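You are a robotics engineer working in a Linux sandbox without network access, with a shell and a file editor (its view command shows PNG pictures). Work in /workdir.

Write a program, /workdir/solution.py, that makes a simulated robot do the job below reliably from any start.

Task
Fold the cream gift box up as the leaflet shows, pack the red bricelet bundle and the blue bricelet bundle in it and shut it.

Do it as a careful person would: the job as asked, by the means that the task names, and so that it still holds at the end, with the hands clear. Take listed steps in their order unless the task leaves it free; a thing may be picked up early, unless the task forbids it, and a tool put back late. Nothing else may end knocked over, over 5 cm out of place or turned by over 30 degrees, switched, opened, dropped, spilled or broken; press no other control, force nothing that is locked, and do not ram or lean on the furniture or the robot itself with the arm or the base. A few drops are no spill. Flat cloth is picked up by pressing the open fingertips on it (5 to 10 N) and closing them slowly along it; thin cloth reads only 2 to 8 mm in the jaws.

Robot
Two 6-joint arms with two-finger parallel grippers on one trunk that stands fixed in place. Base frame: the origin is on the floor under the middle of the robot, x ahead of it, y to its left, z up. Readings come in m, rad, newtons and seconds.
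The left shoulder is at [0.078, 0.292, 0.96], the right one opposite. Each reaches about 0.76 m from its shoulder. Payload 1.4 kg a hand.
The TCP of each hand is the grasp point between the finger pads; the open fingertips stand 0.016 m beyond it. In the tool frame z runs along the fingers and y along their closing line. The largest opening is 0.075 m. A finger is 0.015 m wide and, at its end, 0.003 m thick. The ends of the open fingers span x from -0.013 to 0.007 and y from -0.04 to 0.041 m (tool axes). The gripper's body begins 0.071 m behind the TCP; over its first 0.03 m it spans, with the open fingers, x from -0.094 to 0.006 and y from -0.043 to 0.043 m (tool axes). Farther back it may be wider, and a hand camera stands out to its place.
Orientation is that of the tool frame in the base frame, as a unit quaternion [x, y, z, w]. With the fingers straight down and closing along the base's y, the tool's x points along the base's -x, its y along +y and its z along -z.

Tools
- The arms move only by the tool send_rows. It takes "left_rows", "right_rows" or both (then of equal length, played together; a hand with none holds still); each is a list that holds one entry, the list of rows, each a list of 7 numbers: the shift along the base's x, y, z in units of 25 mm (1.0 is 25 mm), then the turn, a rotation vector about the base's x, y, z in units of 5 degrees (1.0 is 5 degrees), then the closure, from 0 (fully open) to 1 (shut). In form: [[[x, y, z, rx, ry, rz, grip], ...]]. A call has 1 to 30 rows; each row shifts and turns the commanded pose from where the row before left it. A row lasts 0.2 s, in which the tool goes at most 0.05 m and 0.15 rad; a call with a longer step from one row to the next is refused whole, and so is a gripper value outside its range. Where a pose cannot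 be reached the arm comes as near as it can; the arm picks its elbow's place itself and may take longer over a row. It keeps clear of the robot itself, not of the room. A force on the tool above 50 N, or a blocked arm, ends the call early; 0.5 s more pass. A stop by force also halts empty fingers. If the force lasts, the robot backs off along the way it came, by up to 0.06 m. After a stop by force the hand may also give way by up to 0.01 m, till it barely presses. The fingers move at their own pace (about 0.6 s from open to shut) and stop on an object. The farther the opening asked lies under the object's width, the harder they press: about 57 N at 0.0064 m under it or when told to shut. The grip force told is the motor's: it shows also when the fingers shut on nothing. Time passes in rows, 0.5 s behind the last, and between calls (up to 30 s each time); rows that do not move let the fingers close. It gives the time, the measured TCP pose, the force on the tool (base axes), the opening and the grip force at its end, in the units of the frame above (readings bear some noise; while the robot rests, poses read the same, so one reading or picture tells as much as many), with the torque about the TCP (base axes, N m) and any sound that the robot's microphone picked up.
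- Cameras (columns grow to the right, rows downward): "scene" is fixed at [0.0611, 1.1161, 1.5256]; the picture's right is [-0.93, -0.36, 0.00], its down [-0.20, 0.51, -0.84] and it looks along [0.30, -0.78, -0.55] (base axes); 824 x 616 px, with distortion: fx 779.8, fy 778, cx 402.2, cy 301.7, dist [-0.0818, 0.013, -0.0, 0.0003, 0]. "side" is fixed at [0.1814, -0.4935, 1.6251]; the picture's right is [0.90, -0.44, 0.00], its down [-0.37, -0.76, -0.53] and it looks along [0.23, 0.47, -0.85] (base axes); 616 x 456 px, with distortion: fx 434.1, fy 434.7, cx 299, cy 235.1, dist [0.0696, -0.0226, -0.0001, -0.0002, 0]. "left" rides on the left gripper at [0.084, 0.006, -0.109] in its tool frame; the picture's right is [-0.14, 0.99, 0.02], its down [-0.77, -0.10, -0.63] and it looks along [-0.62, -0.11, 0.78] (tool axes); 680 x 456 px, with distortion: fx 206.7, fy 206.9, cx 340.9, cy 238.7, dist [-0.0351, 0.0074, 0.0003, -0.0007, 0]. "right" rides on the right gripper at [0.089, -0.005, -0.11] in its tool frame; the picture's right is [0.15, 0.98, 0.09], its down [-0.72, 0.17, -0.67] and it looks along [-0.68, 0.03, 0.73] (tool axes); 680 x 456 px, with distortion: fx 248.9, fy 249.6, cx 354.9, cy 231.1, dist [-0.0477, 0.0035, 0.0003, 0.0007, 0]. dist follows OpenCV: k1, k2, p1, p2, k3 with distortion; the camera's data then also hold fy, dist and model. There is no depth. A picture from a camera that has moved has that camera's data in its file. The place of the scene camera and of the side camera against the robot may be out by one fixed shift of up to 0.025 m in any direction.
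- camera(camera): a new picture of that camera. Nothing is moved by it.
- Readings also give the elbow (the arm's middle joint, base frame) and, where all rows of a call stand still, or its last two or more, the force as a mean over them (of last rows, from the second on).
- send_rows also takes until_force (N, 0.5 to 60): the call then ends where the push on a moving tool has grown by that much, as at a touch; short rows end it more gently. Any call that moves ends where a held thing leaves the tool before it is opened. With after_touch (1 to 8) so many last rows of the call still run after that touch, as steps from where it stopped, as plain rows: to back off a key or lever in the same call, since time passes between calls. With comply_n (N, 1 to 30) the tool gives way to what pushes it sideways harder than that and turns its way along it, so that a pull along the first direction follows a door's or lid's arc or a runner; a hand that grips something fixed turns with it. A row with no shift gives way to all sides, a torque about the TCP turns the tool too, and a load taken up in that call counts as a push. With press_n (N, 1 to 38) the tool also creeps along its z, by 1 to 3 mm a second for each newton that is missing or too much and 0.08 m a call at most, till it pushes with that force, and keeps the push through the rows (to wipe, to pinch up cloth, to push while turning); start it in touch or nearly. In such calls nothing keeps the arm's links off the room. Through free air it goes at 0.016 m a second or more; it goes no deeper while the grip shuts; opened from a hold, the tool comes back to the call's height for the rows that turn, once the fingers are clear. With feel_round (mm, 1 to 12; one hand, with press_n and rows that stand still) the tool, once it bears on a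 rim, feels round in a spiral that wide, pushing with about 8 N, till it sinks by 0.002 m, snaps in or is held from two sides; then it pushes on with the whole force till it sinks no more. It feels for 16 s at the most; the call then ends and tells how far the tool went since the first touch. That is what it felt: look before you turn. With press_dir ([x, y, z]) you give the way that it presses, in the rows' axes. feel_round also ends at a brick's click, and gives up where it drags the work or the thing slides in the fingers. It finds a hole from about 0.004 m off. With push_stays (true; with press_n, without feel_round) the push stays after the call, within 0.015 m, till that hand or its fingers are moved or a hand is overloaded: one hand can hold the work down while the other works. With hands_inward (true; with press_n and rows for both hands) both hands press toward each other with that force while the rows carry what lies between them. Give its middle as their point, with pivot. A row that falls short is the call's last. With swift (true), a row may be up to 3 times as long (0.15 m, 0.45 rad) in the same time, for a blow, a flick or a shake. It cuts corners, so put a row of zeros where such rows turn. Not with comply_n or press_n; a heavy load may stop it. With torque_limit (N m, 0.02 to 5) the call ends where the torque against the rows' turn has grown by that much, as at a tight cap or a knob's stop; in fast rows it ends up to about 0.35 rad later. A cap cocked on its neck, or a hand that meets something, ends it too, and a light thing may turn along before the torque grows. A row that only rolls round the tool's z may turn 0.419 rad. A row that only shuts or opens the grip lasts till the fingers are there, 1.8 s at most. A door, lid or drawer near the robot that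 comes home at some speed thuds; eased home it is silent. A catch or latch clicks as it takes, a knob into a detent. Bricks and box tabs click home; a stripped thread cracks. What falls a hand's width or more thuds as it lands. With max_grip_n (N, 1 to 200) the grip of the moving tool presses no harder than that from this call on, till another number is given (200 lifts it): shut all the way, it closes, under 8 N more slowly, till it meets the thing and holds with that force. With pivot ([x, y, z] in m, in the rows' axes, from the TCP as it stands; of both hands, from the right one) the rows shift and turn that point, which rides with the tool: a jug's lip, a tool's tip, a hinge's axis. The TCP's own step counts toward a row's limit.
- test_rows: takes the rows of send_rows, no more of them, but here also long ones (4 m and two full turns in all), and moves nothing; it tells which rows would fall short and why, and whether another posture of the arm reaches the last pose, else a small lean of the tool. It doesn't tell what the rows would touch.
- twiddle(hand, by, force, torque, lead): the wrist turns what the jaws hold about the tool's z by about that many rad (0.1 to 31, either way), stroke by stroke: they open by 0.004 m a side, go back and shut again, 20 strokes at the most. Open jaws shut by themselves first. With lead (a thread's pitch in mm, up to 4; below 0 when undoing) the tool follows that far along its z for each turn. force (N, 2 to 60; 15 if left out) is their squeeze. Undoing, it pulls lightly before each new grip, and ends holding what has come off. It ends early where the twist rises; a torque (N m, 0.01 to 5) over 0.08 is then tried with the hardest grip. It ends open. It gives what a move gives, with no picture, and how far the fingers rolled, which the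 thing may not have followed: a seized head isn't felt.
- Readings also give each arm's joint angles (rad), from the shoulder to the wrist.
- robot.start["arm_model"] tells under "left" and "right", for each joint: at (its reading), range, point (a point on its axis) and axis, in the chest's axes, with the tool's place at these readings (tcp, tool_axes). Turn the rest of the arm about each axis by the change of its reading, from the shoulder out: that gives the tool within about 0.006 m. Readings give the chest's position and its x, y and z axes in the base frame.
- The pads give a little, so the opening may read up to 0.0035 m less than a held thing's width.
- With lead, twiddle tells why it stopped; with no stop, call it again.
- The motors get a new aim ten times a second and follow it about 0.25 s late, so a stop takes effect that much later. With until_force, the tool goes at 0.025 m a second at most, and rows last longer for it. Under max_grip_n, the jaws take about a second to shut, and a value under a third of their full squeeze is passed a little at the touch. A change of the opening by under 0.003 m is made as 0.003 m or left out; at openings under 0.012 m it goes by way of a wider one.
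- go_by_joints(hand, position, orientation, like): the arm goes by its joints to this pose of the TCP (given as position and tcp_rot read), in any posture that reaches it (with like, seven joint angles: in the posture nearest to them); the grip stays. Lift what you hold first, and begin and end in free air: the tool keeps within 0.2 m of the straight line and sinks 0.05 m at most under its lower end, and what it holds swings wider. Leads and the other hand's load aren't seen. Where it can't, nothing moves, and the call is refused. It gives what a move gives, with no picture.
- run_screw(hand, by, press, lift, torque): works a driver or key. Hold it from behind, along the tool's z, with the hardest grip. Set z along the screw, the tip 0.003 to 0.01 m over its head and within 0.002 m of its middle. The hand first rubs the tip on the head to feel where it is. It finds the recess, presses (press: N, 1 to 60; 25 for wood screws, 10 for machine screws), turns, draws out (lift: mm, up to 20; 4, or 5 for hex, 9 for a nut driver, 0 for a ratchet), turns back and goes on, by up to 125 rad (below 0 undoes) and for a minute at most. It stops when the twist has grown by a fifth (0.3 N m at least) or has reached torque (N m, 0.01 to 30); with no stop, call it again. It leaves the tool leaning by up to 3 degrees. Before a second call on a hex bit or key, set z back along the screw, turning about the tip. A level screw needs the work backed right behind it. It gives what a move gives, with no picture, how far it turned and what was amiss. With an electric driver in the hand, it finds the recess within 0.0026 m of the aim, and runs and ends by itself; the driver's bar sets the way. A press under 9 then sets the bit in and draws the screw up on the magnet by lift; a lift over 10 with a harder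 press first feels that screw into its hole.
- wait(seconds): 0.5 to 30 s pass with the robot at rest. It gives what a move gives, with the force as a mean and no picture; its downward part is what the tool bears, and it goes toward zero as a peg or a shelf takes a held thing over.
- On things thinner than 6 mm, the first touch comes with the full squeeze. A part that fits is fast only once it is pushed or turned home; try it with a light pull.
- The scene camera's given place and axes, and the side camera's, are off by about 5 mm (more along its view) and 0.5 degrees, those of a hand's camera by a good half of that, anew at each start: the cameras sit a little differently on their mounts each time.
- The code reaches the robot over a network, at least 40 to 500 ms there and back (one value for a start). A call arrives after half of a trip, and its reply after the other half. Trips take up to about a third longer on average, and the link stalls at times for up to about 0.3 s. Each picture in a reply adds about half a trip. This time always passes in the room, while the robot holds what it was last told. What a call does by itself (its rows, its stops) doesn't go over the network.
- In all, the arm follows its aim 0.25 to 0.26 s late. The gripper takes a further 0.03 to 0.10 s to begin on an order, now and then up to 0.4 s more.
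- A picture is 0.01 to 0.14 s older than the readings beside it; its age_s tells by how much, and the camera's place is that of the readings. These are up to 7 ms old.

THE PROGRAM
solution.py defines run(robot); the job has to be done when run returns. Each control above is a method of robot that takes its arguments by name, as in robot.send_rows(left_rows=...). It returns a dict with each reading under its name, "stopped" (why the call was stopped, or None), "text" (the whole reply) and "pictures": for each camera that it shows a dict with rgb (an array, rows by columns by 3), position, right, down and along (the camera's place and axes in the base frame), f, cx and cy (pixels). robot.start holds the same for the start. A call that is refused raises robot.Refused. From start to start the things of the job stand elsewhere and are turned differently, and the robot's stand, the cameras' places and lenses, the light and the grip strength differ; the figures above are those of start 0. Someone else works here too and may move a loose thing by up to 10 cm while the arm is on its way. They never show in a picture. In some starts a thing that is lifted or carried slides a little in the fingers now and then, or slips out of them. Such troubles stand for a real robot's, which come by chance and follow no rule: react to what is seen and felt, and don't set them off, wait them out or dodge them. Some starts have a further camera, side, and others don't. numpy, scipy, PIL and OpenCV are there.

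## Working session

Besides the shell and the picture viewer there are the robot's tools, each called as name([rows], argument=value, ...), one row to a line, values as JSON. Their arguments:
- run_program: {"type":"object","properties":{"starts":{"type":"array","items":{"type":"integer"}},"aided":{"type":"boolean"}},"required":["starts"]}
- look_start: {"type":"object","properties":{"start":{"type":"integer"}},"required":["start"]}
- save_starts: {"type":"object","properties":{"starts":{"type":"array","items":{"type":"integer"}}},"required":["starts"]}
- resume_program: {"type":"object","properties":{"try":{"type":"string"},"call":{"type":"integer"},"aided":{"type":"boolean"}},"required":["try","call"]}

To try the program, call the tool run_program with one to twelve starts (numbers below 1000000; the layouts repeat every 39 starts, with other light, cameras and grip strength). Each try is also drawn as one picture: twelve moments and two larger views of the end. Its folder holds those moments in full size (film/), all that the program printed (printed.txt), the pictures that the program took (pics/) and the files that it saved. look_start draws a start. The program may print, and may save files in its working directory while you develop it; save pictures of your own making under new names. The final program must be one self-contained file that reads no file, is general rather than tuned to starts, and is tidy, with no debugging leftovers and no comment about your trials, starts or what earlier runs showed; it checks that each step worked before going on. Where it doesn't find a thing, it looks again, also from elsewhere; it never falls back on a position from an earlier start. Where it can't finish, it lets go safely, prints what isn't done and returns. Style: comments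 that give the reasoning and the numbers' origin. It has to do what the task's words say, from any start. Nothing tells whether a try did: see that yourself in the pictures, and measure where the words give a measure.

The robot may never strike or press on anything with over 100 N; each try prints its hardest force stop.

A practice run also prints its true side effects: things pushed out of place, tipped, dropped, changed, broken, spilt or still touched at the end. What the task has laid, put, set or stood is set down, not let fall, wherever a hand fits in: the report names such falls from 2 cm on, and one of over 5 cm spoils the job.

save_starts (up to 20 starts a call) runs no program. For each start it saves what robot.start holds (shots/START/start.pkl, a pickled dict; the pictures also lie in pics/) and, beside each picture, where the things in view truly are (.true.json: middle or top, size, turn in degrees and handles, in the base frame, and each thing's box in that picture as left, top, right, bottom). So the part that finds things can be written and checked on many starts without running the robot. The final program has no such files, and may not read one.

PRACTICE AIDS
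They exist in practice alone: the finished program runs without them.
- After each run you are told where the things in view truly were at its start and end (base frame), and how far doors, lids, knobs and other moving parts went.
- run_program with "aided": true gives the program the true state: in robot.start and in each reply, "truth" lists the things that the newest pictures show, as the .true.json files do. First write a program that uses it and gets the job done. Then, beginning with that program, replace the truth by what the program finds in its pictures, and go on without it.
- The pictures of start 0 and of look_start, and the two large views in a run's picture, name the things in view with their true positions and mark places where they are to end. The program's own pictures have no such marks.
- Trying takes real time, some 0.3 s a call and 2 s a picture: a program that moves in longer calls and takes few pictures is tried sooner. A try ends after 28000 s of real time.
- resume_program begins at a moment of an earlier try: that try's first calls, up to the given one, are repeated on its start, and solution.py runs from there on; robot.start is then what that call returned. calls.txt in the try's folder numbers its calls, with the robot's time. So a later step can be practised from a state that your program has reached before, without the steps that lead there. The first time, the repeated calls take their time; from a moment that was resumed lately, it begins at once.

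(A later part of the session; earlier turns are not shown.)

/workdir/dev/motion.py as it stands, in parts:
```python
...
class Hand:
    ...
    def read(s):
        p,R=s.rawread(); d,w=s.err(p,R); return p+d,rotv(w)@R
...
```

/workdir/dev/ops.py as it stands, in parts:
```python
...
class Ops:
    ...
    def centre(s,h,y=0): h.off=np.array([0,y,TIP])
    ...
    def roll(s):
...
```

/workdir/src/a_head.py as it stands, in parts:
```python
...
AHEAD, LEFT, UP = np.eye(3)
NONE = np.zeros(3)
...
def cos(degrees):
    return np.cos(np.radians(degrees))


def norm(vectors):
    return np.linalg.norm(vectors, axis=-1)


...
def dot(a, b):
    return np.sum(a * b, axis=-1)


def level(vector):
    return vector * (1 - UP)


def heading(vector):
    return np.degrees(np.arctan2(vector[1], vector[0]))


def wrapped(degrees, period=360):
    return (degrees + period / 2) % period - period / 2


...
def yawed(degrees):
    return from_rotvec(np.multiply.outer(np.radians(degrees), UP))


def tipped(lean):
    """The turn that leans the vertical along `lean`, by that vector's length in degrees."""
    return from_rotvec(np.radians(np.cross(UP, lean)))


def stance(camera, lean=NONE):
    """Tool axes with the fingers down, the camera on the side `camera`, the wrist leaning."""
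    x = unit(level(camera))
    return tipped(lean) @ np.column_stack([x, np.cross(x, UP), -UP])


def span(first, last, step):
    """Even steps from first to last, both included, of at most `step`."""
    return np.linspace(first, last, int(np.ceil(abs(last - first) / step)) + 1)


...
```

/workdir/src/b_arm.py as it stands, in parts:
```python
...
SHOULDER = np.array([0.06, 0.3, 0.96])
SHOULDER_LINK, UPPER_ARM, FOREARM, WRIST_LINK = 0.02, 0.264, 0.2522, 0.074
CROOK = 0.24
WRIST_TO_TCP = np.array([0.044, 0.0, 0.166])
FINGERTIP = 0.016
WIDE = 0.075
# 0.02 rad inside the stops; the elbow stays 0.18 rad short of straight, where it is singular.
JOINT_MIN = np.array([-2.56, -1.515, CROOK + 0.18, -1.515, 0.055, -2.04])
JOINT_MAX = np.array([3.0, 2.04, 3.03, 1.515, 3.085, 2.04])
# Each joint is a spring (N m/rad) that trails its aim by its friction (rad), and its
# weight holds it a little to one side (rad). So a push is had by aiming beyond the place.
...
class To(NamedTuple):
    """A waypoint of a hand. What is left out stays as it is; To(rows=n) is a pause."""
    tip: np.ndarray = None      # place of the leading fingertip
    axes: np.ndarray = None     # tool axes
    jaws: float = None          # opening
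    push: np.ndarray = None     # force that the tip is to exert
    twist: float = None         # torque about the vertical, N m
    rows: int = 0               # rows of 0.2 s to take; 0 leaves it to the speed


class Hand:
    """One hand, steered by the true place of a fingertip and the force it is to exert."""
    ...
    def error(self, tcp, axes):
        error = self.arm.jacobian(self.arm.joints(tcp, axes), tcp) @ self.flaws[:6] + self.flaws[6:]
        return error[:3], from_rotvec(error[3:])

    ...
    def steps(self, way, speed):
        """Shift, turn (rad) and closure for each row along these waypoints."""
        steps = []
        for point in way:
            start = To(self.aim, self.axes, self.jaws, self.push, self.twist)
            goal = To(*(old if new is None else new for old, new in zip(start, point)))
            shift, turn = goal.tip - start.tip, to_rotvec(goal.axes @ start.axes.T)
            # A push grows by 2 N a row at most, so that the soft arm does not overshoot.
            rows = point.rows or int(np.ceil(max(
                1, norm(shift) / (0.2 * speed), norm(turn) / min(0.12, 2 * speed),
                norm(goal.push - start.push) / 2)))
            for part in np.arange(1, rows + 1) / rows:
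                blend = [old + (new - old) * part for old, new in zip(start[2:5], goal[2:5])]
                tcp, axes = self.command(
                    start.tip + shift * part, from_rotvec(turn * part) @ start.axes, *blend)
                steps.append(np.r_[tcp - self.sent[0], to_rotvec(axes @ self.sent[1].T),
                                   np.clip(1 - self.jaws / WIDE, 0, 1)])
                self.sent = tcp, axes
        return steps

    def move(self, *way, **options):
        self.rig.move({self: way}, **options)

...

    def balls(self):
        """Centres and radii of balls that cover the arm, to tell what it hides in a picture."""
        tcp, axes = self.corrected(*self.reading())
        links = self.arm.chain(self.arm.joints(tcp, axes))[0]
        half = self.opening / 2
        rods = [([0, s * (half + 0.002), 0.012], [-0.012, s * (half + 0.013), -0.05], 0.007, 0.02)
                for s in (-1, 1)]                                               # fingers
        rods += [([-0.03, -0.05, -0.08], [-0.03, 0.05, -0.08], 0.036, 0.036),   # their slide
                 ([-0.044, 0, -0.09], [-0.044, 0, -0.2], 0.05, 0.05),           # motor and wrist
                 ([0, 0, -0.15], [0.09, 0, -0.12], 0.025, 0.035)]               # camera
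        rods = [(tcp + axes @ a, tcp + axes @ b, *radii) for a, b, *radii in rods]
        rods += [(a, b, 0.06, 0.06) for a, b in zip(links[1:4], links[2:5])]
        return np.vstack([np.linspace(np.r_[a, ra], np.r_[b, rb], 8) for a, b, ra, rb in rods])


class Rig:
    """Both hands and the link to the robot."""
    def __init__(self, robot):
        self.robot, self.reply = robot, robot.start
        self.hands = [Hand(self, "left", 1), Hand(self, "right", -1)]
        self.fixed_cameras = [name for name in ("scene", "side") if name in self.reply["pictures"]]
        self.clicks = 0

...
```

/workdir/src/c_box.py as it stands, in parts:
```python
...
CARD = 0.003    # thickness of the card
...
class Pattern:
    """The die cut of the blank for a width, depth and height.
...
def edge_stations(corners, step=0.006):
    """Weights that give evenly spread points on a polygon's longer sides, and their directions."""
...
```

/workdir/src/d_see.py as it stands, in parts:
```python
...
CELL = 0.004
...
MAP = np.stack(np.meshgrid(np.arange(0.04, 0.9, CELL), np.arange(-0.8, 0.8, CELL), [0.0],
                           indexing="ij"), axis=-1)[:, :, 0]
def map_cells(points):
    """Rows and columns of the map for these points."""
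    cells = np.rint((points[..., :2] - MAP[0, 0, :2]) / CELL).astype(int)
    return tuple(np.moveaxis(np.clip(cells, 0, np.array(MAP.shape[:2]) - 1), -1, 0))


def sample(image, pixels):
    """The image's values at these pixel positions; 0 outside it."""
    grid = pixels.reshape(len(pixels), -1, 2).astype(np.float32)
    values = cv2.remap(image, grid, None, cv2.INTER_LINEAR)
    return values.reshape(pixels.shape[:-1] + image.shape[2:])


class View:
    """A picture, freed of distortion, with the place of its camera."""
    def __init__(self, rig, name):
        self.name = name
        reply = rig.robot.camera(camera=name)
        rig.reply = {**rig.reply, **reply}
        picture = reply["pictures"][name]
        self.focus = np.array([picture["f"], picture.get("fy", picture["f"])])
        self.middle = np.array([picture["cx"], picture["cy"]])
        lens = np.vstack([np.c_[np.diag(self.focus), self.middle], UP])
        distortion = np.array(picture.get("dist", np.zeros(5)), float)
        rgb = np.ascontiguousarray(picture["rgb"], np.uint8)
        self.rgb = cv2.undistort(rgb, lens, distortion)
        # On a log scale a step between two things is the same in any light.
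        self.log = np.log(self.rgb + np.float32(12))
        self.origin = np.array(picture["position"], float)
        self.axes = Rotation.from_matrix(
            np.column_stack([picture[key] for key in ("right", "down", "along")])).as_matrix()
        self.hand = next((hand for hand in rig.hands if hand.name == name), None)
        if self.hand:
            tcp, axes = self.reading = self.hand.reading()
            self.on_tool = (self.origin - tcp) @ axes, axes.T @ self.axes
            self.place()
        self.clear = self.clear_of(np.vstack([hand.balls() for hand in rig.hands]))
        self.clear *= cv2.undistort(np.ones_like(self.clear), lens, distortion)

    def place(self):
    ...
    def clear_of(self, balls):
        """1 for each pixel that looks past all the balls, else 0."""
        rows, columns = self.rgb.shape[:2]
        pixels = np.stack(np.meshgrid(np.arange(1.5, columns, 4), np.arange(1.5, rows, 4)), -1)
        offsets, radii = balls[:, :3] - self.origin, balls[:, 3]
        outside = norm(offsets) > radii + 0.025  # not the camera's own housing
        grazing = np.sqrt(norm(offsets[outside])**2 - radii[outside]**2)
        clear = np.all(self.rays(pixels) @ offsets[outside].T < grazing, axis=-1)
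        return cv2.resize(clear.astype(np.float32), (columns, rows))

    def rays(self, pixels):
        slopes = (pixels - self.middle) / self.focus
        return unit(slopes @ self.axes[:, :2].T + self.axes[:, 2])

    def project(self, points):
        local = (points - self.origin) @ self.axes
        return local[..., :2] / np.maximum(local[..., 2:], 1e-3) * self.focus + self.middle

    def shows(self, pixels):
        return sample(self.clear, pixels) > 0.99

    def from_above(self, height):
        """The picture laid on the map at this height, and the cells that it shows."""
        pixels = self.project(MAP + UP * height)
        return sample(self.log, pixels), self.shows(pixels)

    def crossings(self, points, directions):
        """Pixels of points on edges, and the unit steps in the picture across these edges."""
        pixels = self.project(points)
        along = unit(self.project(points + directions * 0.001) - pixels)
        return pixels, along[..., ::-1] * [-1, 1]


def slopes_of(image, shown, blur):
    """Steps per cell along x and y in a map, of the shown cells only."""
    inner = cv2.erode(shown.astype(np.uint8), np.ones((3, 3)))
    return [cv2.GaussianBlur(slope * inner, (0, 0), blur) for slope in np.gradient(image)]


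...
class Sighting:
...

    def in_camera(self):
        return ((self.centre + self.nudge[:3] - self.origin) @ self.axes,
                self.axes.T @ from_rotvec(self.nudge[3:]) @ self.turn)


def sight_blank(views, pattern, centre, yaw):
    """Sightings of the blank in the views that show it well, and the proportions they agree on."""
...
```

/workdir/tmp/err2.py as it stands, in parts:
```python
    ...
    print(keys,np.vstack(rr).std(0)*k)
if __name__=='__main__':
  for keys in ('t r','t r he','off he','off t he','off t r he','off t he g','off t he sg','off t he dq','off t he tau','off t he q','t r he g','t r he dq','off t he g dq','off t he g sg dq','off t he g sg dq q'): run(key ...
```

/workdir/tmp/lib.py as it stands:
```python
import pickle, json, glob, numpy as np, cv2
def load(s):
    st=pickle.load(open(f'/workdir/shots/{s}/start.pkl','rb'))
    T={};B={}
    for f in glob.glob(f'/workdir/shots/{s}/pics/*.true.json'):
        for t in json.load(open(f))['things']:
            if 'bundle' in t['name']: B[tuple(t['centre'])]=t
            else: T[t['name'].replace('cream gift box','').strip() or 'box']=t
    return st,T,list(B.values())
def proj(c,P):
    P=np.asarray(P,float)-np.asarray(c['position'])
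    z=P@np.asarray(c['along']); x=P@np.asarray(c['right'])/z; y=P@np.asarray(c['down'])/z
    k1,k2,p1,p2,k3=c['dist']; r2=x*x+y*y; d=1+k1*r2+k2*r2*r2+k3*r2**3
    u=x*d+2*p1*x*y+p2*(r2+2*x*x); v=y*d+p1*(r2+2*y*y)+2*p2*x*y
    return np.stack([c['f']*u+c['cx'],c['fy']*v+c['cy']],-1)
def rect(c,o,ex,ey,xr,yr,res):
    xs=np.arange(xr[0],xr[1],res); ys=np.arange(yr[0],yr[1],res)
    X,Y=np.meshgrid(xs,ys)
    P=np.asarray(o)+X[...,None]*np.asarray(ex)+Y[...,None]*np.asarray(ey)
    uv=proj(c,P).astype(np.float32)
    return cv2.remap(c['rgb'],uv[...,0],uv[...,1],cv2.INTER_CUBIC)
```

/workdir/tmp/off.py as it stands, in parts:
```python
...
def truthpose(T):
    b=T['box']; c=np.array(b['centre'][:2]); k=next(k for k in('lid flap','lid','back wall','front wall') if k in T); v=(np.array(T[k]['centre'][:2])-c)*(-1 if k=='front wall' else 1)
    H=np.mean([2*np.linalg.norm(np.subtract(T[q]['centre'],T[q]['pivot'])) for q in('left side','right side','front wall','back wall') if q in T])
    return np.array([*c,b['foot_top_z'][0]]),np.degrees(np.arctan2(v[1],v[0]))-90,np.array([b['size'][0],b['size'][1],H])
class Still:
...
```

View /workdir/tmp/m.png

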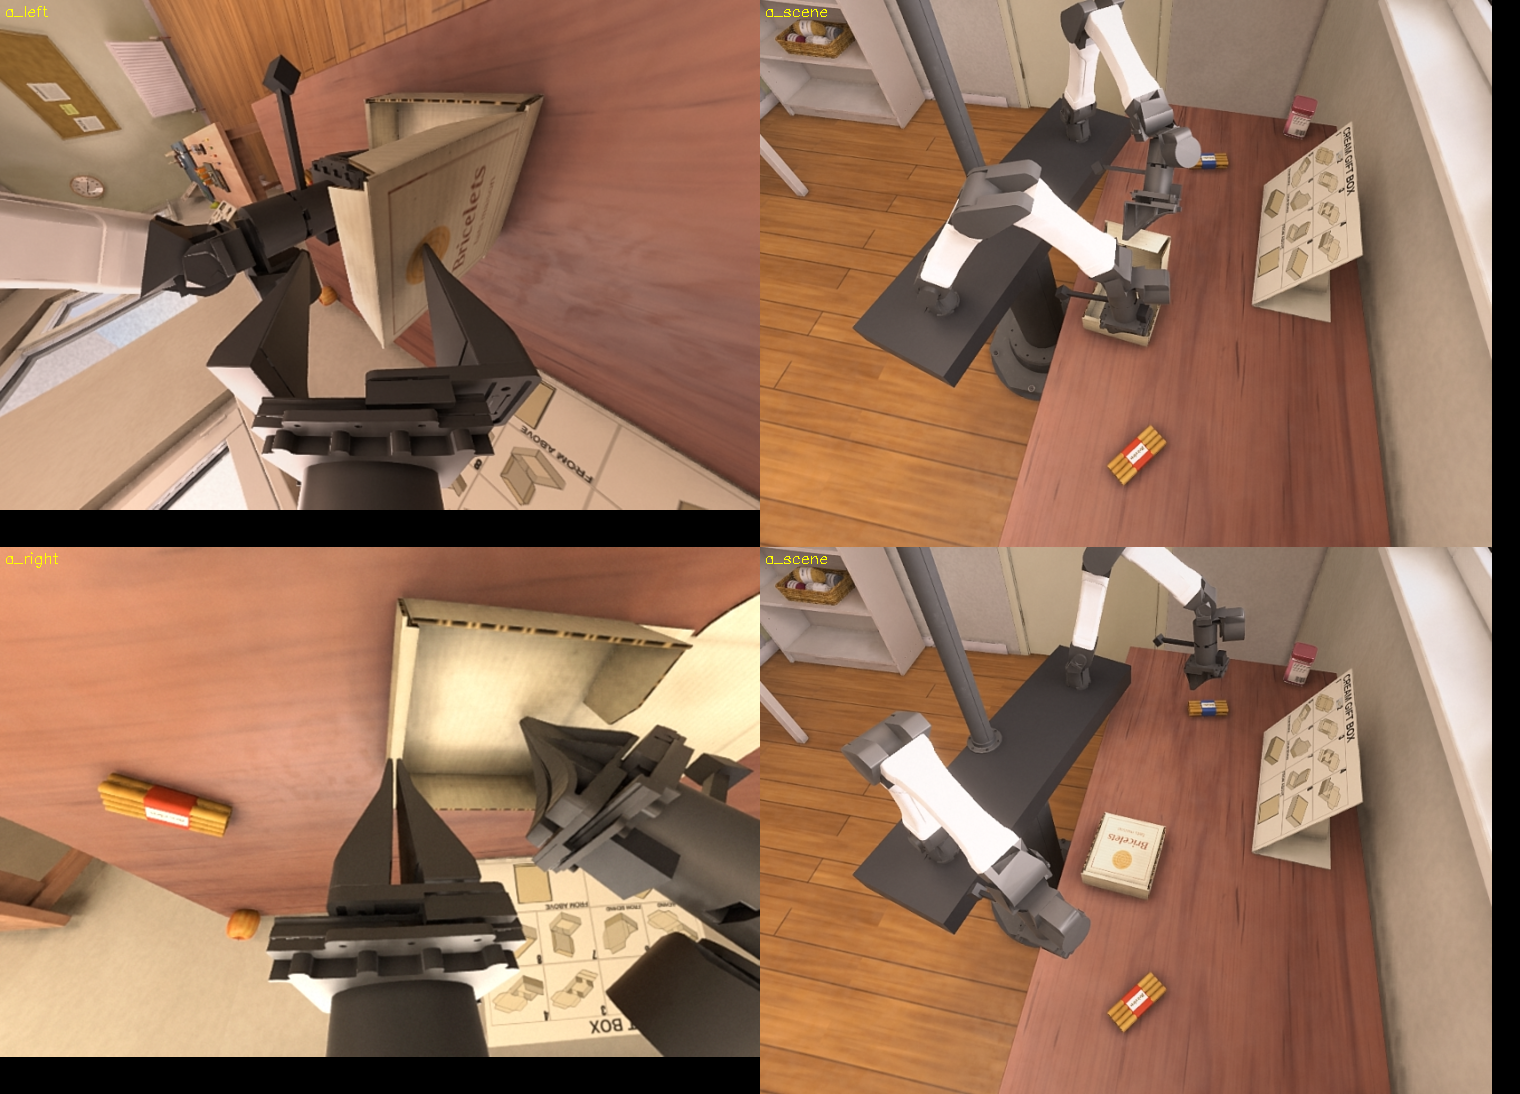

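```bash
cd /workdir && python3 - <<'E'
p='src/b_arm.py'; s=open(p).read()
s=s.replace('''    rows: int = 0               # rows of 0.2 s to take; 0 leaves it to the speed
''','''    rows: int = 0               # rows of 0.2 s to take; 0 leaves it to the speed
    over: float = None          # go up to this height, across, and down, instead of straight
    finger: np.ndarray = None   # from now on the tip on this side leads; NONE: the middle
''')
s=s.replace('''        for point in way:
            start = To(''','''        for point in way:
            if point.finger is not None:
                axes = self.axes if point.axes is None else point.axes
                self.finger = np.sign(axes[:, 1] @ point.finger)
            if point.over is not None:
                steps += self.steps(self.detour(point), speed)
                continue
            start = To(''')
a=s.index('    def move(self, *way'); b=s.index('    def balls')
s=s[:a]+'''    def detour(self, goal):
        here = level(self.aim) + UP * max(goal.over, self.aim[2])
        there = level(goal.tip) + UP * max(goal.over, goal.tip[2])
        way = [To(here, push=NONE, twist=0.0)]
        # The shorter way round may lead through the wrist's stop: go by the middle of its range.
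        if abs(self.arm.joints(there, goal.axes)[5] - self.joints[5]) > 2.2:
            middle = (here + there) / 2
            way.append(To(middle, stance(self.arm.shoulder - middle)))
        return way + [To(there, goal.axes, goal.jaws), To(goal.tip)]

    def move(self, *way, **options):
        self.rig.move({self: way}, **options)

    def strain(self, tips, axes):
        """For a stack of poses: 0 where the arm has room to spare, over 1 where it has none."""
        tcp = tips - axes[..., 2] * FINGERTIP
        middle = np.unravel_index(norm(level(tcp) - AHEAD * 0.35 - self.outward * 0.15).argmin(),
                                  tcp.shape[:-1])
        axes = np.broadcast_to(axes, tcp.shape + (3,))
        shift, turn = self.error(tcp[middle], axes[middle])
        tcp, axes = tcp - shift, turn.T @ axes
        joints = self.arm.joints(tcp, axes)
        room = np.minimum(joints - JOINT_MIN, JOINT_MAX - joints)
        wrist, camera = tcp - axes @ WRIST_TO_TCP, tcp + axes @ CAMERA_ON_TOOL
        # Wrist and camera, 0.05 m round, keep off the shoulder plate, which ends at x = 0.11 m.
        cramped = np.maximum(0, 0.2 - np.minimum(wrist[..., 0], camera[..., 0])) / 0.04
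        # Once the elbow is straight, only the wrist's distance tells how far out of reach it is.
        stretched = np.maximum(0, norm(level(wrist - self.arm.shoulder)) - 0.5) * (room[..., 2] < 0) / 0.03
        return np.sum(np.maximum(0, 1 - room / JOINT_ROOM)**2, axis=-1) + cramped**2 + stretched

'''+s[b:]
s=s.replace('''# Each joint is a spring''','''# Room that a pose should leave to these stops (rad), for pushes and for the arm's errors.
JOINT_ROOM = np.array([0.2, 0.2, 0.6, 0.3, 0.3, 0.25])
# Each joint is a spring''').replace("FINGERTIP = 0.016\n","CAMERA_ON_TOOL = np.array([0.09, 0.0, -0.115])\nFINGERTIP = 0.016\n").replace("([0, 0, -0.15], [0.09, 0, -0.12], 0.025, 0.035)]               # camera","([0, 0, -0.12], CAMERA_ON_TOOL, 0.014, 0.024)]                 # camera")
s=s.replace("([-0.03, -0.05, -0.08], [-0.03, 0.05, -0.08], 0.036, 0.036),","([-0.04, -0.03, -0.08], [-0.04, 0.03, -0.08], 0.042, 0.042),")
open(p,'w').write(s)

p='src/c_box.py'; s=open(p).read()
s+='''class Box:
    """Where the box lies, and how far each crease is folded.

    The blank is symmetric, so x may always point away from the robot: with the lid to the
    robot's right (`way` is -1) the box frame is the mirror image of the one with it to the left.
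    """

    def __init__(self, pattern, centre, yaw):
        self.pattern, self.centre = pattern, centre
        self.width, self.depth, self.height = pattern.size
        self.way = 1 if cos(yaw) > 0 else -1
        self.yaw = wrapped(yaw, 180)
        self.folds = dict.fromkeys(pattern.panels, 0.0)
        self.stations = {name: [weights @ panel.corners for weights in edge_stations(panel.corners, 0.008)]
                         for name, panel in pattern.panels.items()}

    def axes_at(self, yaw):
        return yawed(yaw) * [1, self.way, 1]

    @property
    def axes(self):
        return self.axes_at(self.yaw)

    def to_base(self, points):
        return points @ self.axes.T + self.centre

    def from_base(self, points):
        return (points - self.centre) @ self.axes

    def frames(self, folds):
        """Turn and shift of each panel from the flat; any fold may be an array of angles."""
        frames = {None: (np.eye(3)[None], NONE[None, None])}
        for name, panel in self.pattern.panels.items():
            turn, shift = frames[panel.parent]
            own = tipped(-np.outer(folds[name], panel.out)) @ turn
            frames[name] = own, shift + panel.hinge[None] @ (turn - own)
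        del frames[None]
        return frames

    def edges(self, frames):
        """Points on all edges and creases, and their directions, in the box frame."""
        count = max(len(turn) for turn, _ in frames.values())
        stack = np.zeros((count, 1, 1))
        points = [stack + self.stations[name][0] @ turn + shift for name, (turn, shift) in frames.items()]
        directions = [stack + self.stations[name][1] @ turn for name, (turn, _) in frames.items()]
        return np.hstack(points), np.hstack(directions)

    def in_sight(self, frames, points, eye):
        """Which of these points no panel hides from the eye."""
        seen = np.ones(points.shape[:-1], bool)
        for name, (turn, shift) in frames.items():
            corners = self.pattern.panels[name].corners
            flat, flat_eye = ((place - shift) @ turn.swapaxes(1, 2) - UP * CARD / 2
                              for place in (points, eye))
            behind = flat[..., 2] * np.sign(flat_eye[..., 2]) < -0.8 * CARD
            flat, ray = flat[behind], (flat_eye - flat)[behind]
            crossing = flat - ray * flat[:, 2:] / ray[:, 2:]
            inward = np.cross(UP, np.roll(corners, -1, axis=0) - corners)
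            seen[behind] &= np.any(crossing @ inward.T < dot(corners, inward), axis=1)
        return seen


class BoxHand:
    """A hand, led in the frame of the box."""

    def __init__(self, hand, box):
        self.hand, self.box = hand, box
        self.name, self.take_stock = hand.name, hand.take_stock

    @property
    def tip(self):
        return self.box.from_base(self.hand.tip)

    @property
    def aim(self):
        return self.box.from_base(self.hand.aim)

    def steps(self, way, speed):
        box = self.box
        to_base = dict(tip=box.to_base, axes=lambda axes: box.axes @ axes * [1, box.way, 1],
                       push=box.axes.dot, finger=box.axes.dot, twist=lambda twist: twist * box.way,
                       over=lambda height: height + box.centre[2])
        return self.hand.steps([point._replace(**{
            field: convert(getattr(point, field)) for field, convert in to_base.items()
            if getattr(point, field) is not None}) for point in way], speed)

    def move(self, *way, **options):
        self.hand.rig.move({self: way}, **options)


'''
open(p,'w').write(s)

p='src/d_see.py'; s=open(p).read()
s=s.replace('''            self.place()
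        self.clear =''','''            self.place()
        elif name in rig.fixed_cameras:
            self.origin, self.axes = rig.fixed_cameras[name]
        self.clear =''')
s=s.replace('''

def slopes_of''','''
    def edge_field(self, blur):
        """For each pixel, how clear an edge runs there (0 to 1), at twice the angle of its step.

        Doubling the angle makes light-to-dark and dark-to-light alike: the shade on a wall
        may be either.
        """
        along_x, along_y = (cv2.Sobel(self.log, cv2.CV_32F, *order, scale=1 / 8)
                            for order in ((1, 0), (0, 1)))
        xx, yy, xy = (cv2.GaussianBlur(dot(a, b), (0, 0), 0.7)
                      for a, b in ((along_x, along_x), (along_y, along_y), (along_x, along_y)))
        # Grain and wood figure make steps of some 2 % a pixel, edges of 10 % and more.
        field = np.dstack([xx - yy, 2 * xy]) / (xx + yy + 0.08**2)[..., None]
        return cv2.GaussianBlur(field, (0, 0), blur)

    def edge_evidence(self, field, points, directions):
        """How well the picture bears out an edge at each point, and whether it shows the point."""
        pixels, across = self.crossings(points, directions)
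        x, y = across[..., 0], across[..., 1]
        shown = self.shows(pixels)
        return dot(sample(field, pixels), np.stack([x * x - y * y, 2 * x * y], -1)) * shown, shown


def slopes_of''')
s+='''class Tracker:
    """Fits the model of the partly folded box to the edges in a few pictures."""

    def __init__(self, box, views):
        self.box, self.views = box, views
        self.sharp = [view.edge_field(1.2) for view in views]
        self.soft = [view.edge_field(3.0) for view in views]

    def shift(self, reach, swing, step):
        """Move the model to the best place within `reach` and the best yaw within `swing`."""
        box = self.box
        frames = box.frames(box.folds)
        points, directions = box.edges(frames)
        seen = [box.in_sight(frames, points, box.from_base(view.origin)) for view in self.views]
        fields, every = (self.soft, 3) if step > 0.003 else (self.sharp, 1)
        # Turning about the middle of the edges, which lie up to 0.2 m from it.
        middle = level(points[0].mean(axis=0))
        places = box.to_base(middle) + np.array(list(product(*[span(-reach, reach, step)] * 2, [0])))
        yaws = box.yaw + span(-swing, swing, np.degrees(step / 0.2))
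        scores = np.array([sum(
            view.edge_evidence(field, places[:, None] + (points[own][::every] - middle) @ axes.T,
                               directions[own][::every] @ axes.T)[0].sum(axis=1)
            for view, field, own in zip(self.views, fields, seen)) for axes in box.axes_at(yaws)])
        yaw, place = np.unravel_index(scores.argmax(), scores.shape)
        box.yaw = yaws[yaw]
        box.centre = places[place] - box.axes @ middle

    def evidence(self, folds):
        """Summed evidence, and number of edge points in sight, for each set of folds."""
        box = self.box
        frames = box.frames({**box.folds, **folds})
        points, directions = box.edges(frames)
        total = count = 0
        for view, field in zip(self.views, self.sharp):
            evidence, shown = view.edge_evidence(field, box.to_base(points), directions @ box.axes.T)
            seen = shown & box.in_sight(frames, points, box.from_base(view.origin))
            total, count = total + (evidence * seen).sum(axis=1), count + seen.sum(axis=1)
        return total, count

    def bend(self, choices):
        """Set these creases to the best combination of the angles offered for them."""
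        grids = np.meshgrid(*choices.values())
        folds = {name: grid.ravel() for name, grid in zip(choices, grids)}
        total, count = self.evidence(folds)
        # An edge that ought to show but does not counts against; a hidden one says nothing.
        best = np.argmax(total - 0.12 * count)
        self.box.folds.update({name: angles[best] for name, angles in folds.items()})

    def quality(self):
        total, count = self.evidence({})
        return total[0] / max(count[0], 200)


'''
open(p,'w').write(s)
p='src/b_arm.py'; s=open(p).read()
s=s.replace('''        self.fixed_cameras = [name for name in ("scene", "side") if name in self.reply["pictures"]]''','''        self.fixed_cameras = {}  # true place and axes of those that have been gauged''')
open(p,'w').write(s)
E
cd tmp && python3 - <<'E'
from off import *
L=[]
for s in range(39):
    st,T,B=load(s)
    for b in B:
        c=np.array(b['centre']); v=c-[.06,.3*np.sign(c[1]),0]; L.append((int(norm(level(v))*100),int(abs(wrapped(b['yaw']-heading(v),180))),s))
L.sort(); print(len(L),L[:5],L[-22:]); print({(tuple(b['size']),b['tilt']) for s in range(39) for b in load(s)[2]})
E
```

```text
78 [(21, 64, 8), (23, 23, 30), (23, 61, 7), (24, 44, 6), (27, 1, 30)] [(46, 1, 2), (46, 4, 32), (46, 9, 25), (46, 27, 28), (46, 30, 36), (46, 64, 15), (46, 88, 1), (46, 89, 20), (48, 44, 34), (49, 56, 5), (49, 76, 9), (50, 75, 24), (51, 18, 0), (51, 26, 4), (52, 7, 26), (54, 8, 6), (56, 19, 34), (57, 14, 10), (57, 41, 20), (60, 21, 12), (60, 59, 14), (62, 59, 37)]
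{((0.116, 0.049, 0.025), 0)}
```

```bash
cd /workdir && cat > src/e_table.py <<'E'
# --------------------------------------------------------------------------------------
# The table and the bundles
# --------------------------------------------------------------------------------------

BUNDLE_LENGTH, BUNDLE_WIDTH, BUNDLE_HEIGHT = 0.116, 0.049, 0.025


class Bundle(NamedTuple):
    centre: np.ndarray  # under its middle, on what it lies on
    along: np.ndarray

    def spine(self):
        """Points on its middle line; no part of it is more than 0.035 m from them."""
        return self.centre[..., None, :] + self.along[..., None, :] * np.c_[[-0.035, 0, 0.035]]


def clearance_map(blocked):
    """For each map cell, the distance to the nearest blocked one."""
    return cv2.distanceTransform((~blocked).astype(np.uint8), cv2.DIST_L2, 5) * CELL


def covered(polygons):
    """The map cells under these polygons."""
    cells = np.zeros(MAP.shape[:2], np.uint8)
    for polygon in polygons:
        cv2.fillPoly(cells, [np.column_stack(map_cells(polygon)[::-1]).astype(np.int32)], 1)
    return cells > 0


def median_of(layers, shown):
    """Cell by cell, the median of the layers that show the cell; 0 where none does."""
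    layers, shown = np.array(layers), np.array(shown)[..., None]
    ranked = np.sort(np.where(shown, layers, np.inf), axis=0)
    count = shown.sum(axis=0, keepdims=True)
    middle = sum(np.take_along_axis(ranked, rank, axis=0) for rank in ((count - 1) // 2, count // 2))
    return np.where(count > 0, middle / 2, 0)[0].astype(np.float32)


class Table:
    """Maps of how far each place is inside the table's edges, and from things standing on it."""

    def __init__(self, views, box):
        self.height = box.centre[2]
        images, shown = zip(*(view.from_above(self.height) for view in views))
        self.picture = median_of(images, shown)
        # Only what lies at the table's height falls on the same cells in all pictures, so the
        # lines of the floor drop out of the median.
        slopes = median_of([np.dstack(slopes_of(image, own, 1.5)) for image, own in zip(images, shown)],
                           shown)
        to_blank = clearance_map(covered([box.to_base(box.pattern.outline)]))
        slopes[to_blank < 0.02] = 0
        front, self.inside = self.edge(slopes, box.centre, span(145, 215, 1))
        for end in (-90, 90):
            # The bundles lie beside the blank, so the ends are at least 0.4 m from its middle.
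            self.inside = np.minimum(
                self.inside, self.edge(slopes, box.centre, front + end + span(-1, 1, 1), 0.4)[1])
        bare = (to_blank > 0.01) & (to_blank < 0.08) & (self.inside > 0.01)
        wood = np.median(self.picture[bare], axis=0)
        card = np.median(self.picture[to_blank == 0], axis=0) - wood
        tint = cv2.GaussianBlur(self.picture, (0, 0), 1) - wood
        # Not table: what is half way to the card's colour, like the leaflet, or of another hue.
        self.foreign = (tint @ card > 0.4 * card @ card) | (tint.std(axis=-1) > 0.14)
        self.foreign &= (to_blank > 0.01) & (self.inside > 0.02)
        self.foreign = cv2.morphologyEx(self.foreign.astype(np.uint8), cv2.MORPH_OPEN, np.ones((5, 5))) > 0
        self.free = clearance_map(self.foreign)

    @staticmethod
    def edge(slopes, centre, headings, beyond=0.02):
        """The clearest straight edge facing one of these headings, and the distance inside it."""
        best = -1, None, None
        for outward in headings:
            normal = yawed(outward) @ AHEAD
            steps = norm(slopes[..., :3] * normal[0] + slopes[..., 3:] * normal[1])
            distance = (MAP - centre) @ normal
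            cells = distance > beyond
            votes = np.bincount(np.rint(distance[cells] / CELL).astype(int),
                                np.clip(steps[cells], 0.005, 0.05) - 0.005, minlength=1)
            if votes.max() > best[0]:
                best = votes.max(), outward, votes.argmax() * CELL - distance
        # Under 0.1 m of clear edge: the table goes on to the border of the map.
        return best[1], best[2] if best[0] > 0.045 * 0.1 / CELL else np.full(MAP.shape[:2], np.inf)

    def set_apart(self, bundles):
        """The bundles may be moved, so they do not count among the things that stand here."""
        for bundle in bundles:
            self.foreign &= norm(MAP - level(bundle.centre)) > 0.12
        self.free = clearance_map(self.foreign)


def band_colour(log_rgb, colour):
    """How strongly a pixel has the colour of a bundle's band, on the log scale.

    Wood and wafers are reddish too, but have far more green than blue, which the band has not.
    """
    red, green, blue = np.moveaxis(log_rgb, -1, 0)
    return red - 1.6 * green + 0.6 * blue if colour == "red" else blue - red


def spot_bundle(views, colour, height, allowed):
    """The allowed place where the pictures show most of this band's colour."""
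    total = count = 0
    for view in views:
        image, shown = view.from_above(height + BUNDLE_HEIGHT / 2)
        if np.any(shown & allowed):
            strength = band_colour(image, colour)
            strength = np.clip(strength - np.median(strength[shown & allowed]) - 0.3, 0, 1) * shown
            total, count = total + cv2.GaussianBlur(strength, (0, 0), 3), count + shown
    strength = total / np.maximum(count, 3) * allowed
    return MAP.reshape(-1, 3)[strength.argmax()] + UP * height


def see_bundle(view, colour, near):
    """The bundle with this band within 0.12 m of a place, from a close picture; or None."""
    ticks = np.arange(-0.17, 0.17, 0.001)
    grid = near + np.stack(np.meshgrid(ticks, ticks, [0.8 * BUNDLE_HEIGHT], indexing="ij"), -1)[:, :, 0]
    pixels = view.project(grid)
    image, shown = sample(view.log, pixels), view.shows(pixels)
    strength = cv2.GaussianBlur(band_colour(image, colour), (0, 0), 1.5)
    within = shown & (norm(level(grid - near)) < 0.14)
    if not within.any():
        return None
    usual, peak = np.percentile(strength[within], [90, 99.9])
    if peak - usual < 0.2:
        return None
    # The white label parts the band: join patches less than 40 mm apart, and take the largest.
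    band = within & (strength > usual + 0.55 * (peak - usual))
    labels = cv2.connectedComponents(cv2.dilate(band.astype(np.uint8), np.ones((41, 41))))[1]
    band &= labels == np.bincount(labels[band]).argmax()
    points = grid[band]
    # The grooves between the wafers give the direction.
    along_x, along_y = slopes_of(image[..., :2], shown, 1.0)
    close = norm(grid - points.mean(axis=0)) < 0.05
    twice = np.sum(((along_x + 1j * along_y)**2)[close & (norm(grid - points.mean(axis=0)) > 0.03)])
    across = yawed(np.degrees(np.angle(twice)) / 2) @ AHEAD
    along = np.cross(across, UP)
    low, high = np.percentile(points @ np.c_[along, across], [1, 99], axis=0)
    if not (0.015 < (high - low)[0] < 0.06 and abs((high - low)[1] - BUNDLE_WIDTH) < 0.015):
        return None
    return Bundle(np.c_[along, across] @ (low + high) / 2 + UP * near[2], along)


E
python3 - <<'E'
p='src/d_see.py'; s=open(p).read()
s=s.replace('''    inner = cv2.erode(shown.astype(np.uint8), np.ones((3, 3)))
    return [cv2.GaussianBlur(slope * inner, (0, 0), blur) for slope in np.gradient(image)]''','''    inner = cv2.erode(shown.astype(np.uint8), np.ones((3, 3)))
    return [cv2.GaussianBlur((slope.T * inner.T).T, (0, 0), blur)
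            for slope in np.gradient(image, axis=(0, 1))]''')
s=s.replace('''    def in_camera(self):''','''    def camera(self, centre, yaw):
        """Place and axes that the camera must have if the blank truly lies so."""
        place, turn = self.in_camera()
        axes = yawed(yaw) @ turn.T
        return centre - axes @ place, axes

    def in_camera(self):''')
open(p,'w').write(s)
E
cat > tmp/t3.py <<'E'
from off import *
import os
out=[]
for s in range(39):
    st,T,B=load(s); o,yaw,size=truthpose(T); size=np.nan_to_num(size,nan=.05); rig=Rig(Still(st))
    V=[View(rig,n) for n in st['pictures']]; S,P=sight_blank(V,Pattern(*size),o,yaw)
    for x in S: x.view.origin,x.view.axes=x.camera(o,yaw)
    V=[x.view for x in S]; box=Box(P,o,yaw); tb=Table(V,box); bs=[]
    for c in('red','blue'):
        p=spot_bundle(V,c,o[2],(tb.inside>.02)&(np.minimum(*[norm(level(MAP-h.arm.shoulder)) for h in rig.hands])<.68)); bs.append(Bundle(p,AHEAD)); e=min(norm(level(p-b['centre'])) for b in B)
        if e>.02: print(s,c,e)
    tb.set_apart(bs)
    pickle.dump((o,yaw,P.size,tb.inside,tb.free,B),open(f'lay{s}.pkl','wb'))
    im=(np.exp(tb.picture)-12).clip(0,255).astype(np.uint8); im[abs(tb.inside)<.003]=[0,255,0]; im[(tb.free>0)&(tb.free<.007)]=[0,255,255]
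    im=np.ascontiguousarray(im[::-1,::-1]); cv2.putText(im,str(s),(5,20),0,.7,(255,255,255),2); out.append(im)
out.append(out[0]*0)
cv2.imwrite('m.png',np.vstack([np.hstack(out[i:i+5]) for i in range(0,40,5)])[...,::-1])
E
cd tmp && python3 -W ignore t3.py
```

```text
1 blue 0.020880613017820567
4 red 0.020124611797499217
5 blue 0.2816416162430549
9 red 0.021840329667842093
9 blue 0.36490683742566465
12 red 0.06826419266350303
14 blue 0.02099999999999891
15 red 0.021023796041628174
23 red 0.06609841147864189
24 red 0.02059126028197457
25 red 0.02088061301782009
26 red 0.03014962686336174
27 red 0.0360555127546388
33 red 0.021095023109729175
35 blue 0.024186773244894485
```

View /workdir/tmp/m.png

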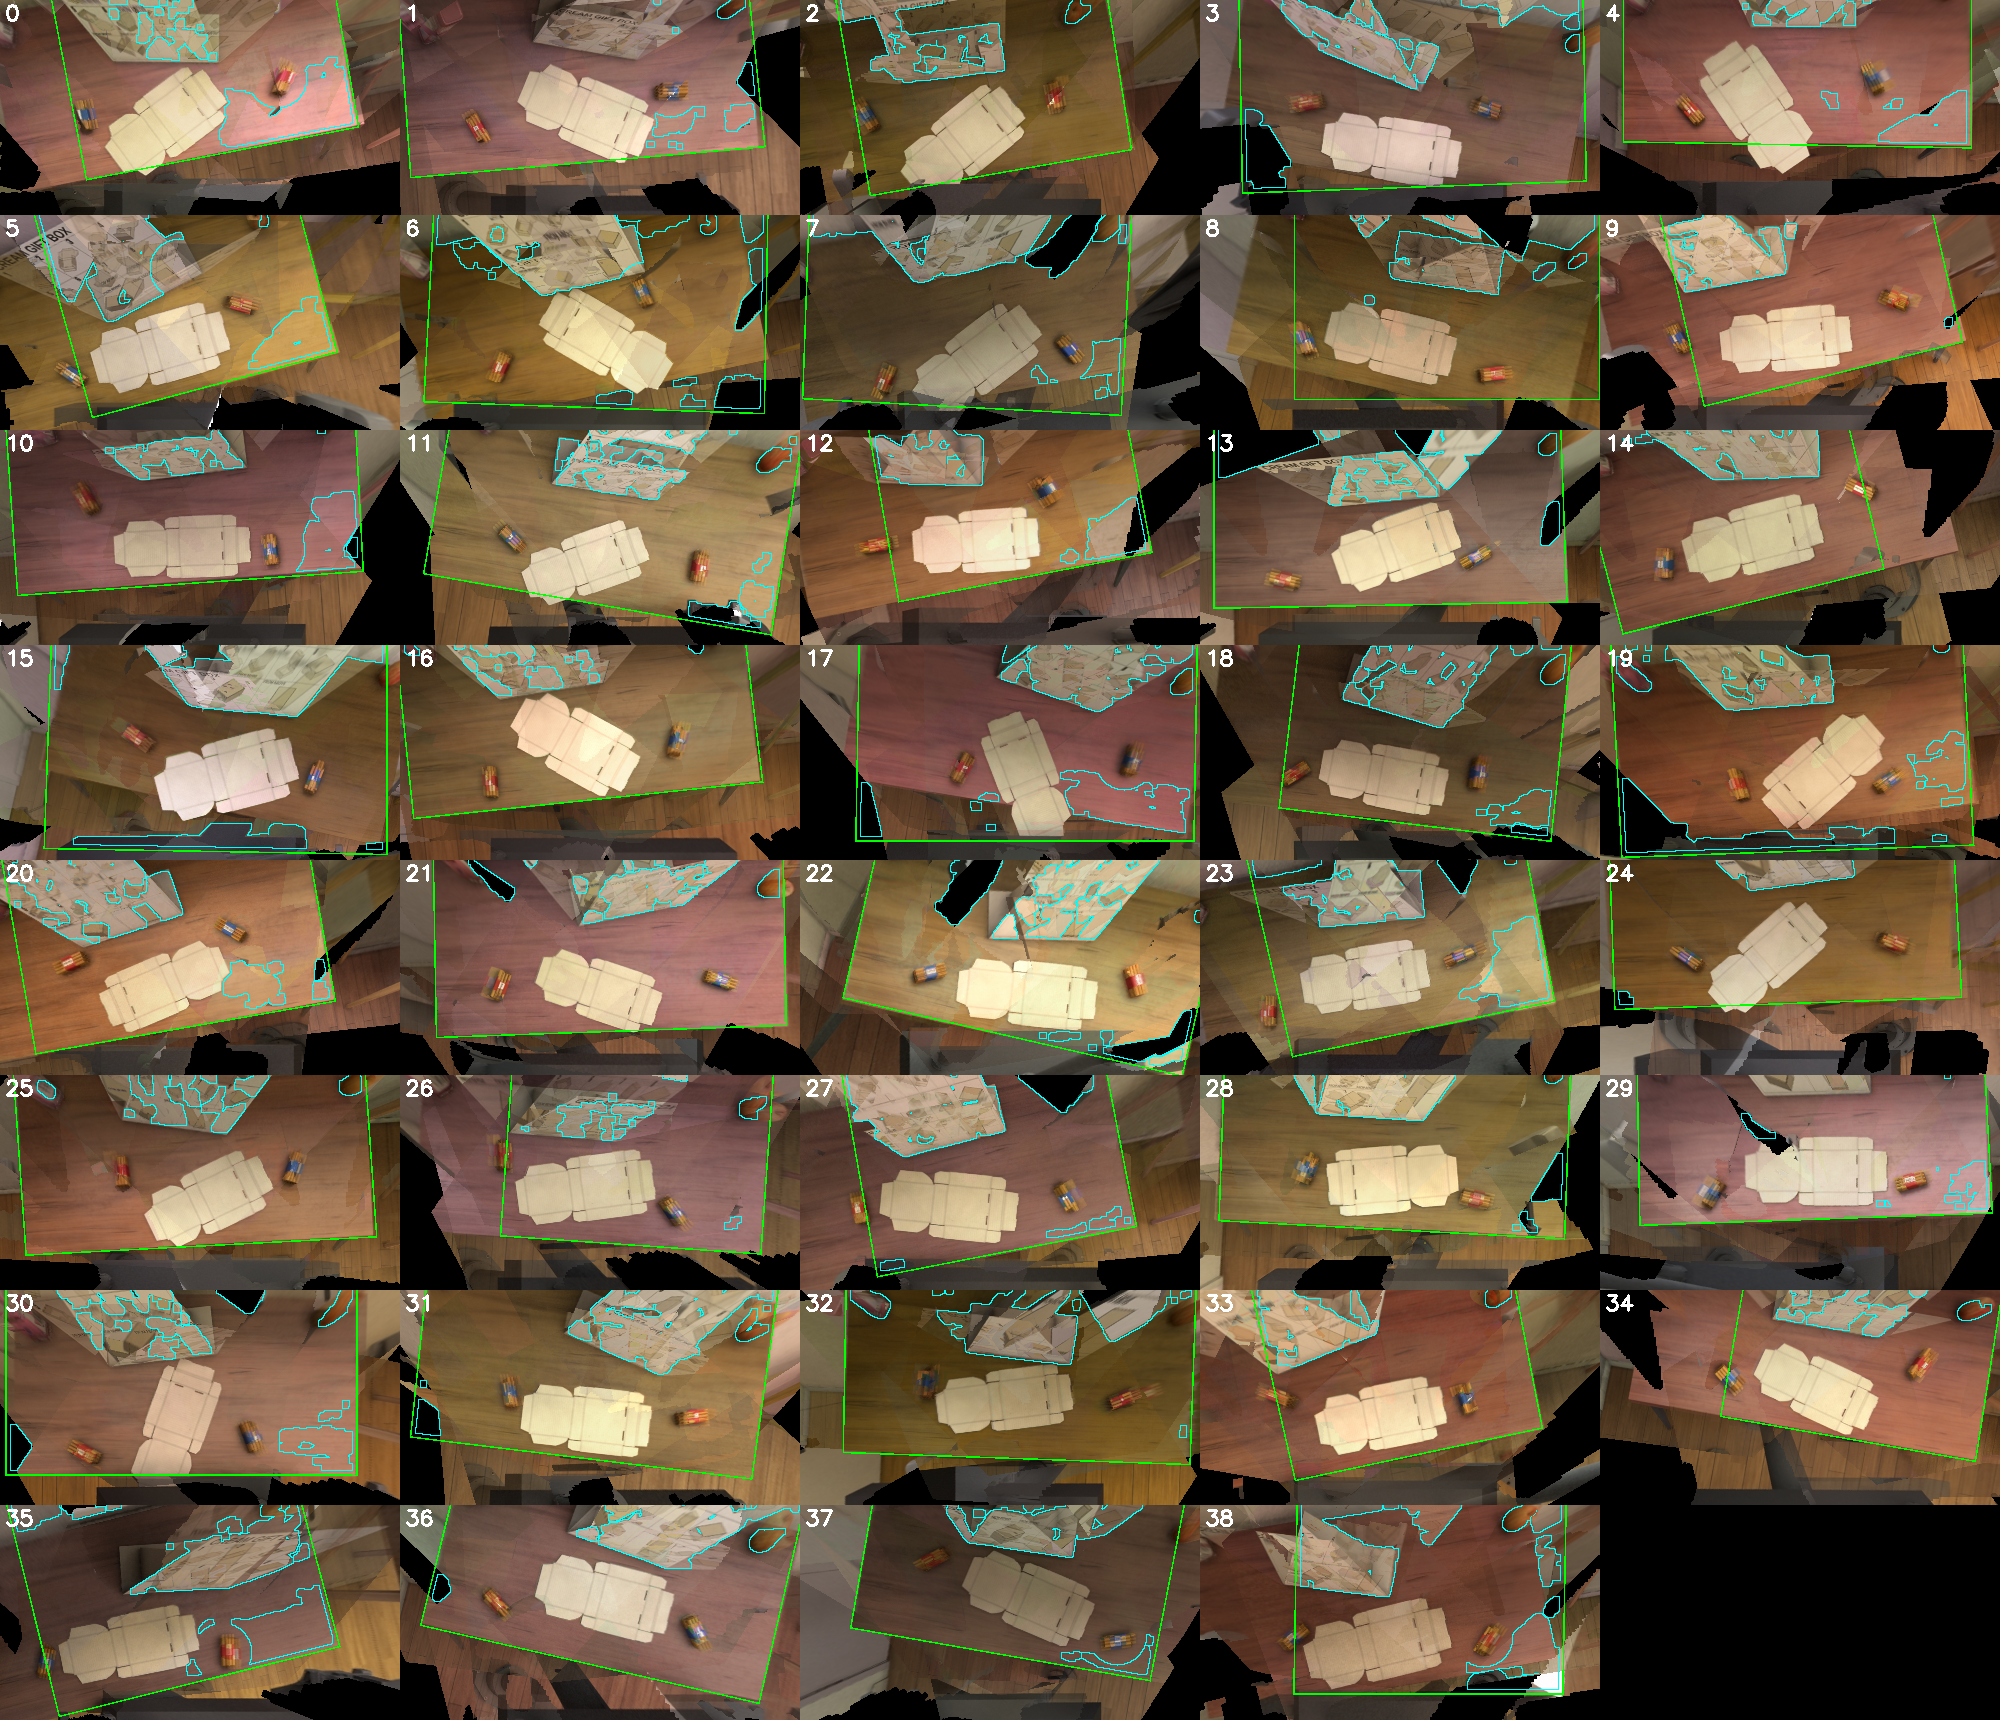

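```bash
cd /workdir && python3 - <<'E'
p='src/e_table.py'; s=open(p).read()
a=s.index('class Table'); b=s.index('def band_colour')
s=s[:a]+'''class Table:
    """Maps of how far each place is inside the table's edges, and from what stands on it."""

    def __init__(self, views, box, bundles):
        self.height = box.centre[2]
        images, shown = zip(*(view.from_above(self.height) for view in views))
        # Only what lies at the table's height falls on the same cells in all pictures, so the
        # lines of the floor drop out of the median.
        slopes = median_of([np.dstack(slopes_of(image, own, 1.5)) for image, own in zip(images, shown)],
                           shown)
        loose = clearance_map(covered([box.to_base(box.pattern.outline)])) < 0.022
        for place in bundles:
            loose |= norm(MAP - level(place)) < 0.11
        slopes[loose] = 0
        borne = np.array([box.centre, *bundles])
        front, self.inside = self.edge(slopes, borne, span(145, 215, 1))
        slopes[self.inside < 0.025] = 0
        for end in (-90, 90):
            near = slopes * (self.inside < 0.35)[..., None]
            self.inside = np.minimum(self.inside, self.edge(near, borne, front + end + span(-1, 1, 1))[1])
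        # Any other clear edge is the foot of something; keep off it and all that is behind it.
        # Wood figure makes steps of up to 4 % a cell, the leaflet's foot of 15 % and more.
        feet = (norm(slopes) > 0.09) & (self.inside > 0.04) & (np.sum(shown, axis=0) >= 3)
        feet = cv2.morphologyEx(feet.astype(np.uint8), cv2.MORPH_OPEN, np.ones((2, 2)))
        self.free = clearance_map(np.cumsum(feet, axis=0) > 0)

    @staticmethod
    def edge(slopes, borne, headings):
        """The clearest straight edge that faces one of these headings, beyond the places borne.

        Gives its heading and each cell's distance inside it.
        """
        # It takes a 5 % step along 0.1 m to count; else the table runs on out of the map.
        best = 0.1 / CELL * 0.5, np.mean(headings), np.full(MAP.shape[:2], np.inf)
        for outward in headings:
            normal = yawed(outward) @ AHEAD
            steps = slopes[..., :3] * normal[0] + slopes[..., 3:] * normal[1]
            distance = MAP @ normal - np.max(borne @ normal)
            cells = distance > 0.03
            rank = np.rint(distance[cells] / CELL).astype(int)
            strength = norm(steps[cells])**2
            votes = np.bincount(rank, strength / (strength + 0.04**2), minlength=1)
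            if votes.max() > best[0]:
                best = votes.max(), outward, votes.argmax() * CELL - distance
        return best[1:]


'''+s[b:]
open(p,'w').write(s)
p='src/d_see.py'; s=open(p).read()
s=s.replace('''        """1 for each pixel that looks past all the balls, else 0."""''','''        """1 for each pixel that looks past all the balls and the shoulder plate, else 0."""''')
s=s.replace('''        clear = np.all(self.rays(pixels) @ offsets[outside].T < grazing, axis=-1)
''','''        rays = self.rays(pixels)
        clear = np.all(rays @ offsets[outside].T < grazing, axis=-1)
        enter, leave = np.sort((SHOULDER_PLATE[:, None, None] - self.origin) / (rays + 1e-12), axis=0)
        clear &= np.maximum(enter.max(axis=-1), 0) > leave.min(axis=-1)
''')
open(p,'w').write(s)
p='src/b_arm.py'; s=open(p).read()
s=s.replace("SHOULDER_LINK, UPPER","SHOULDER_PLATE = np.array([[-0.13, -0.47, 0.84], [0.135, 0.47, 0.93]])  # opposite corners\nSHOULDER_LINK, UPPER",1)
open(p,'w').write(s)
E
cat > tmp/t3.py <<'E'
from off import *
out=[]
def draw(tb,V,s,extra=None):
    ims,sh=zip(*(v.from_above(tb.height) for v in V))
    im=(np.exp(median_of(ims,sh))-12).clip(0,255).astype(np.uint8); im[abs(tb.inside)<.003]=[0,255,0]; im[(tb.free>0)&(tb.free<.007)]=[0,255,255]
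    im=np.ascontiguousarray(im[::-1,::-1]); cv2.putText(im,str(s),(5,20),0,.7,(255,255,255),2); return im
if __name__=='__main__':
  for s in range(39):
    st,T,B=load(s); o,yaw,size=truthpose(T); size=np.nan_to_num(size,nan=.05); rig=Rig(Still(st))
    V=[View(rig,n) for n in st['pictures']]; S,P=sight_blank(V,Pattern(*size),o,yaw)
    for x in S: x.view.origin,x.view.axes=x.camera(o,yaw)
    V=[x.view for x in S]; box=Box(P,o,yaw); bs=[]
    for c in('red','blue'):
        p=spot_bundle(V,c,o[2],(np.minimum(*[norm(level(MAP-h.arm.shoulder)) for h in rig.hands])<.68)); bs.append(p); e=min(norm(level(p-b['centre'])) for b in B)
        if e>.04: print(s,c,e)
    tb=Table(V+V,box,[np.array(b['centre']) for b in B])
    pickle.dump((o,yaw,P.size,tb.inside,tb.free,B),open(f'lay{s}.pkl','wb')); out.append(draw(tb,V,s))
  out.append(out[0]*0)
  cv2.imwrite('m.png',cv2.resize(np.vstack([np.hstack(out[i:i+5]) for i in range(0,40,5)])[...,::-1],None,fx=.8,fy=.8,interpolation=cv2.INTER_AREA))
E
cd tmp && python3 -W ignore t3.py
```

```text
(no output)
```

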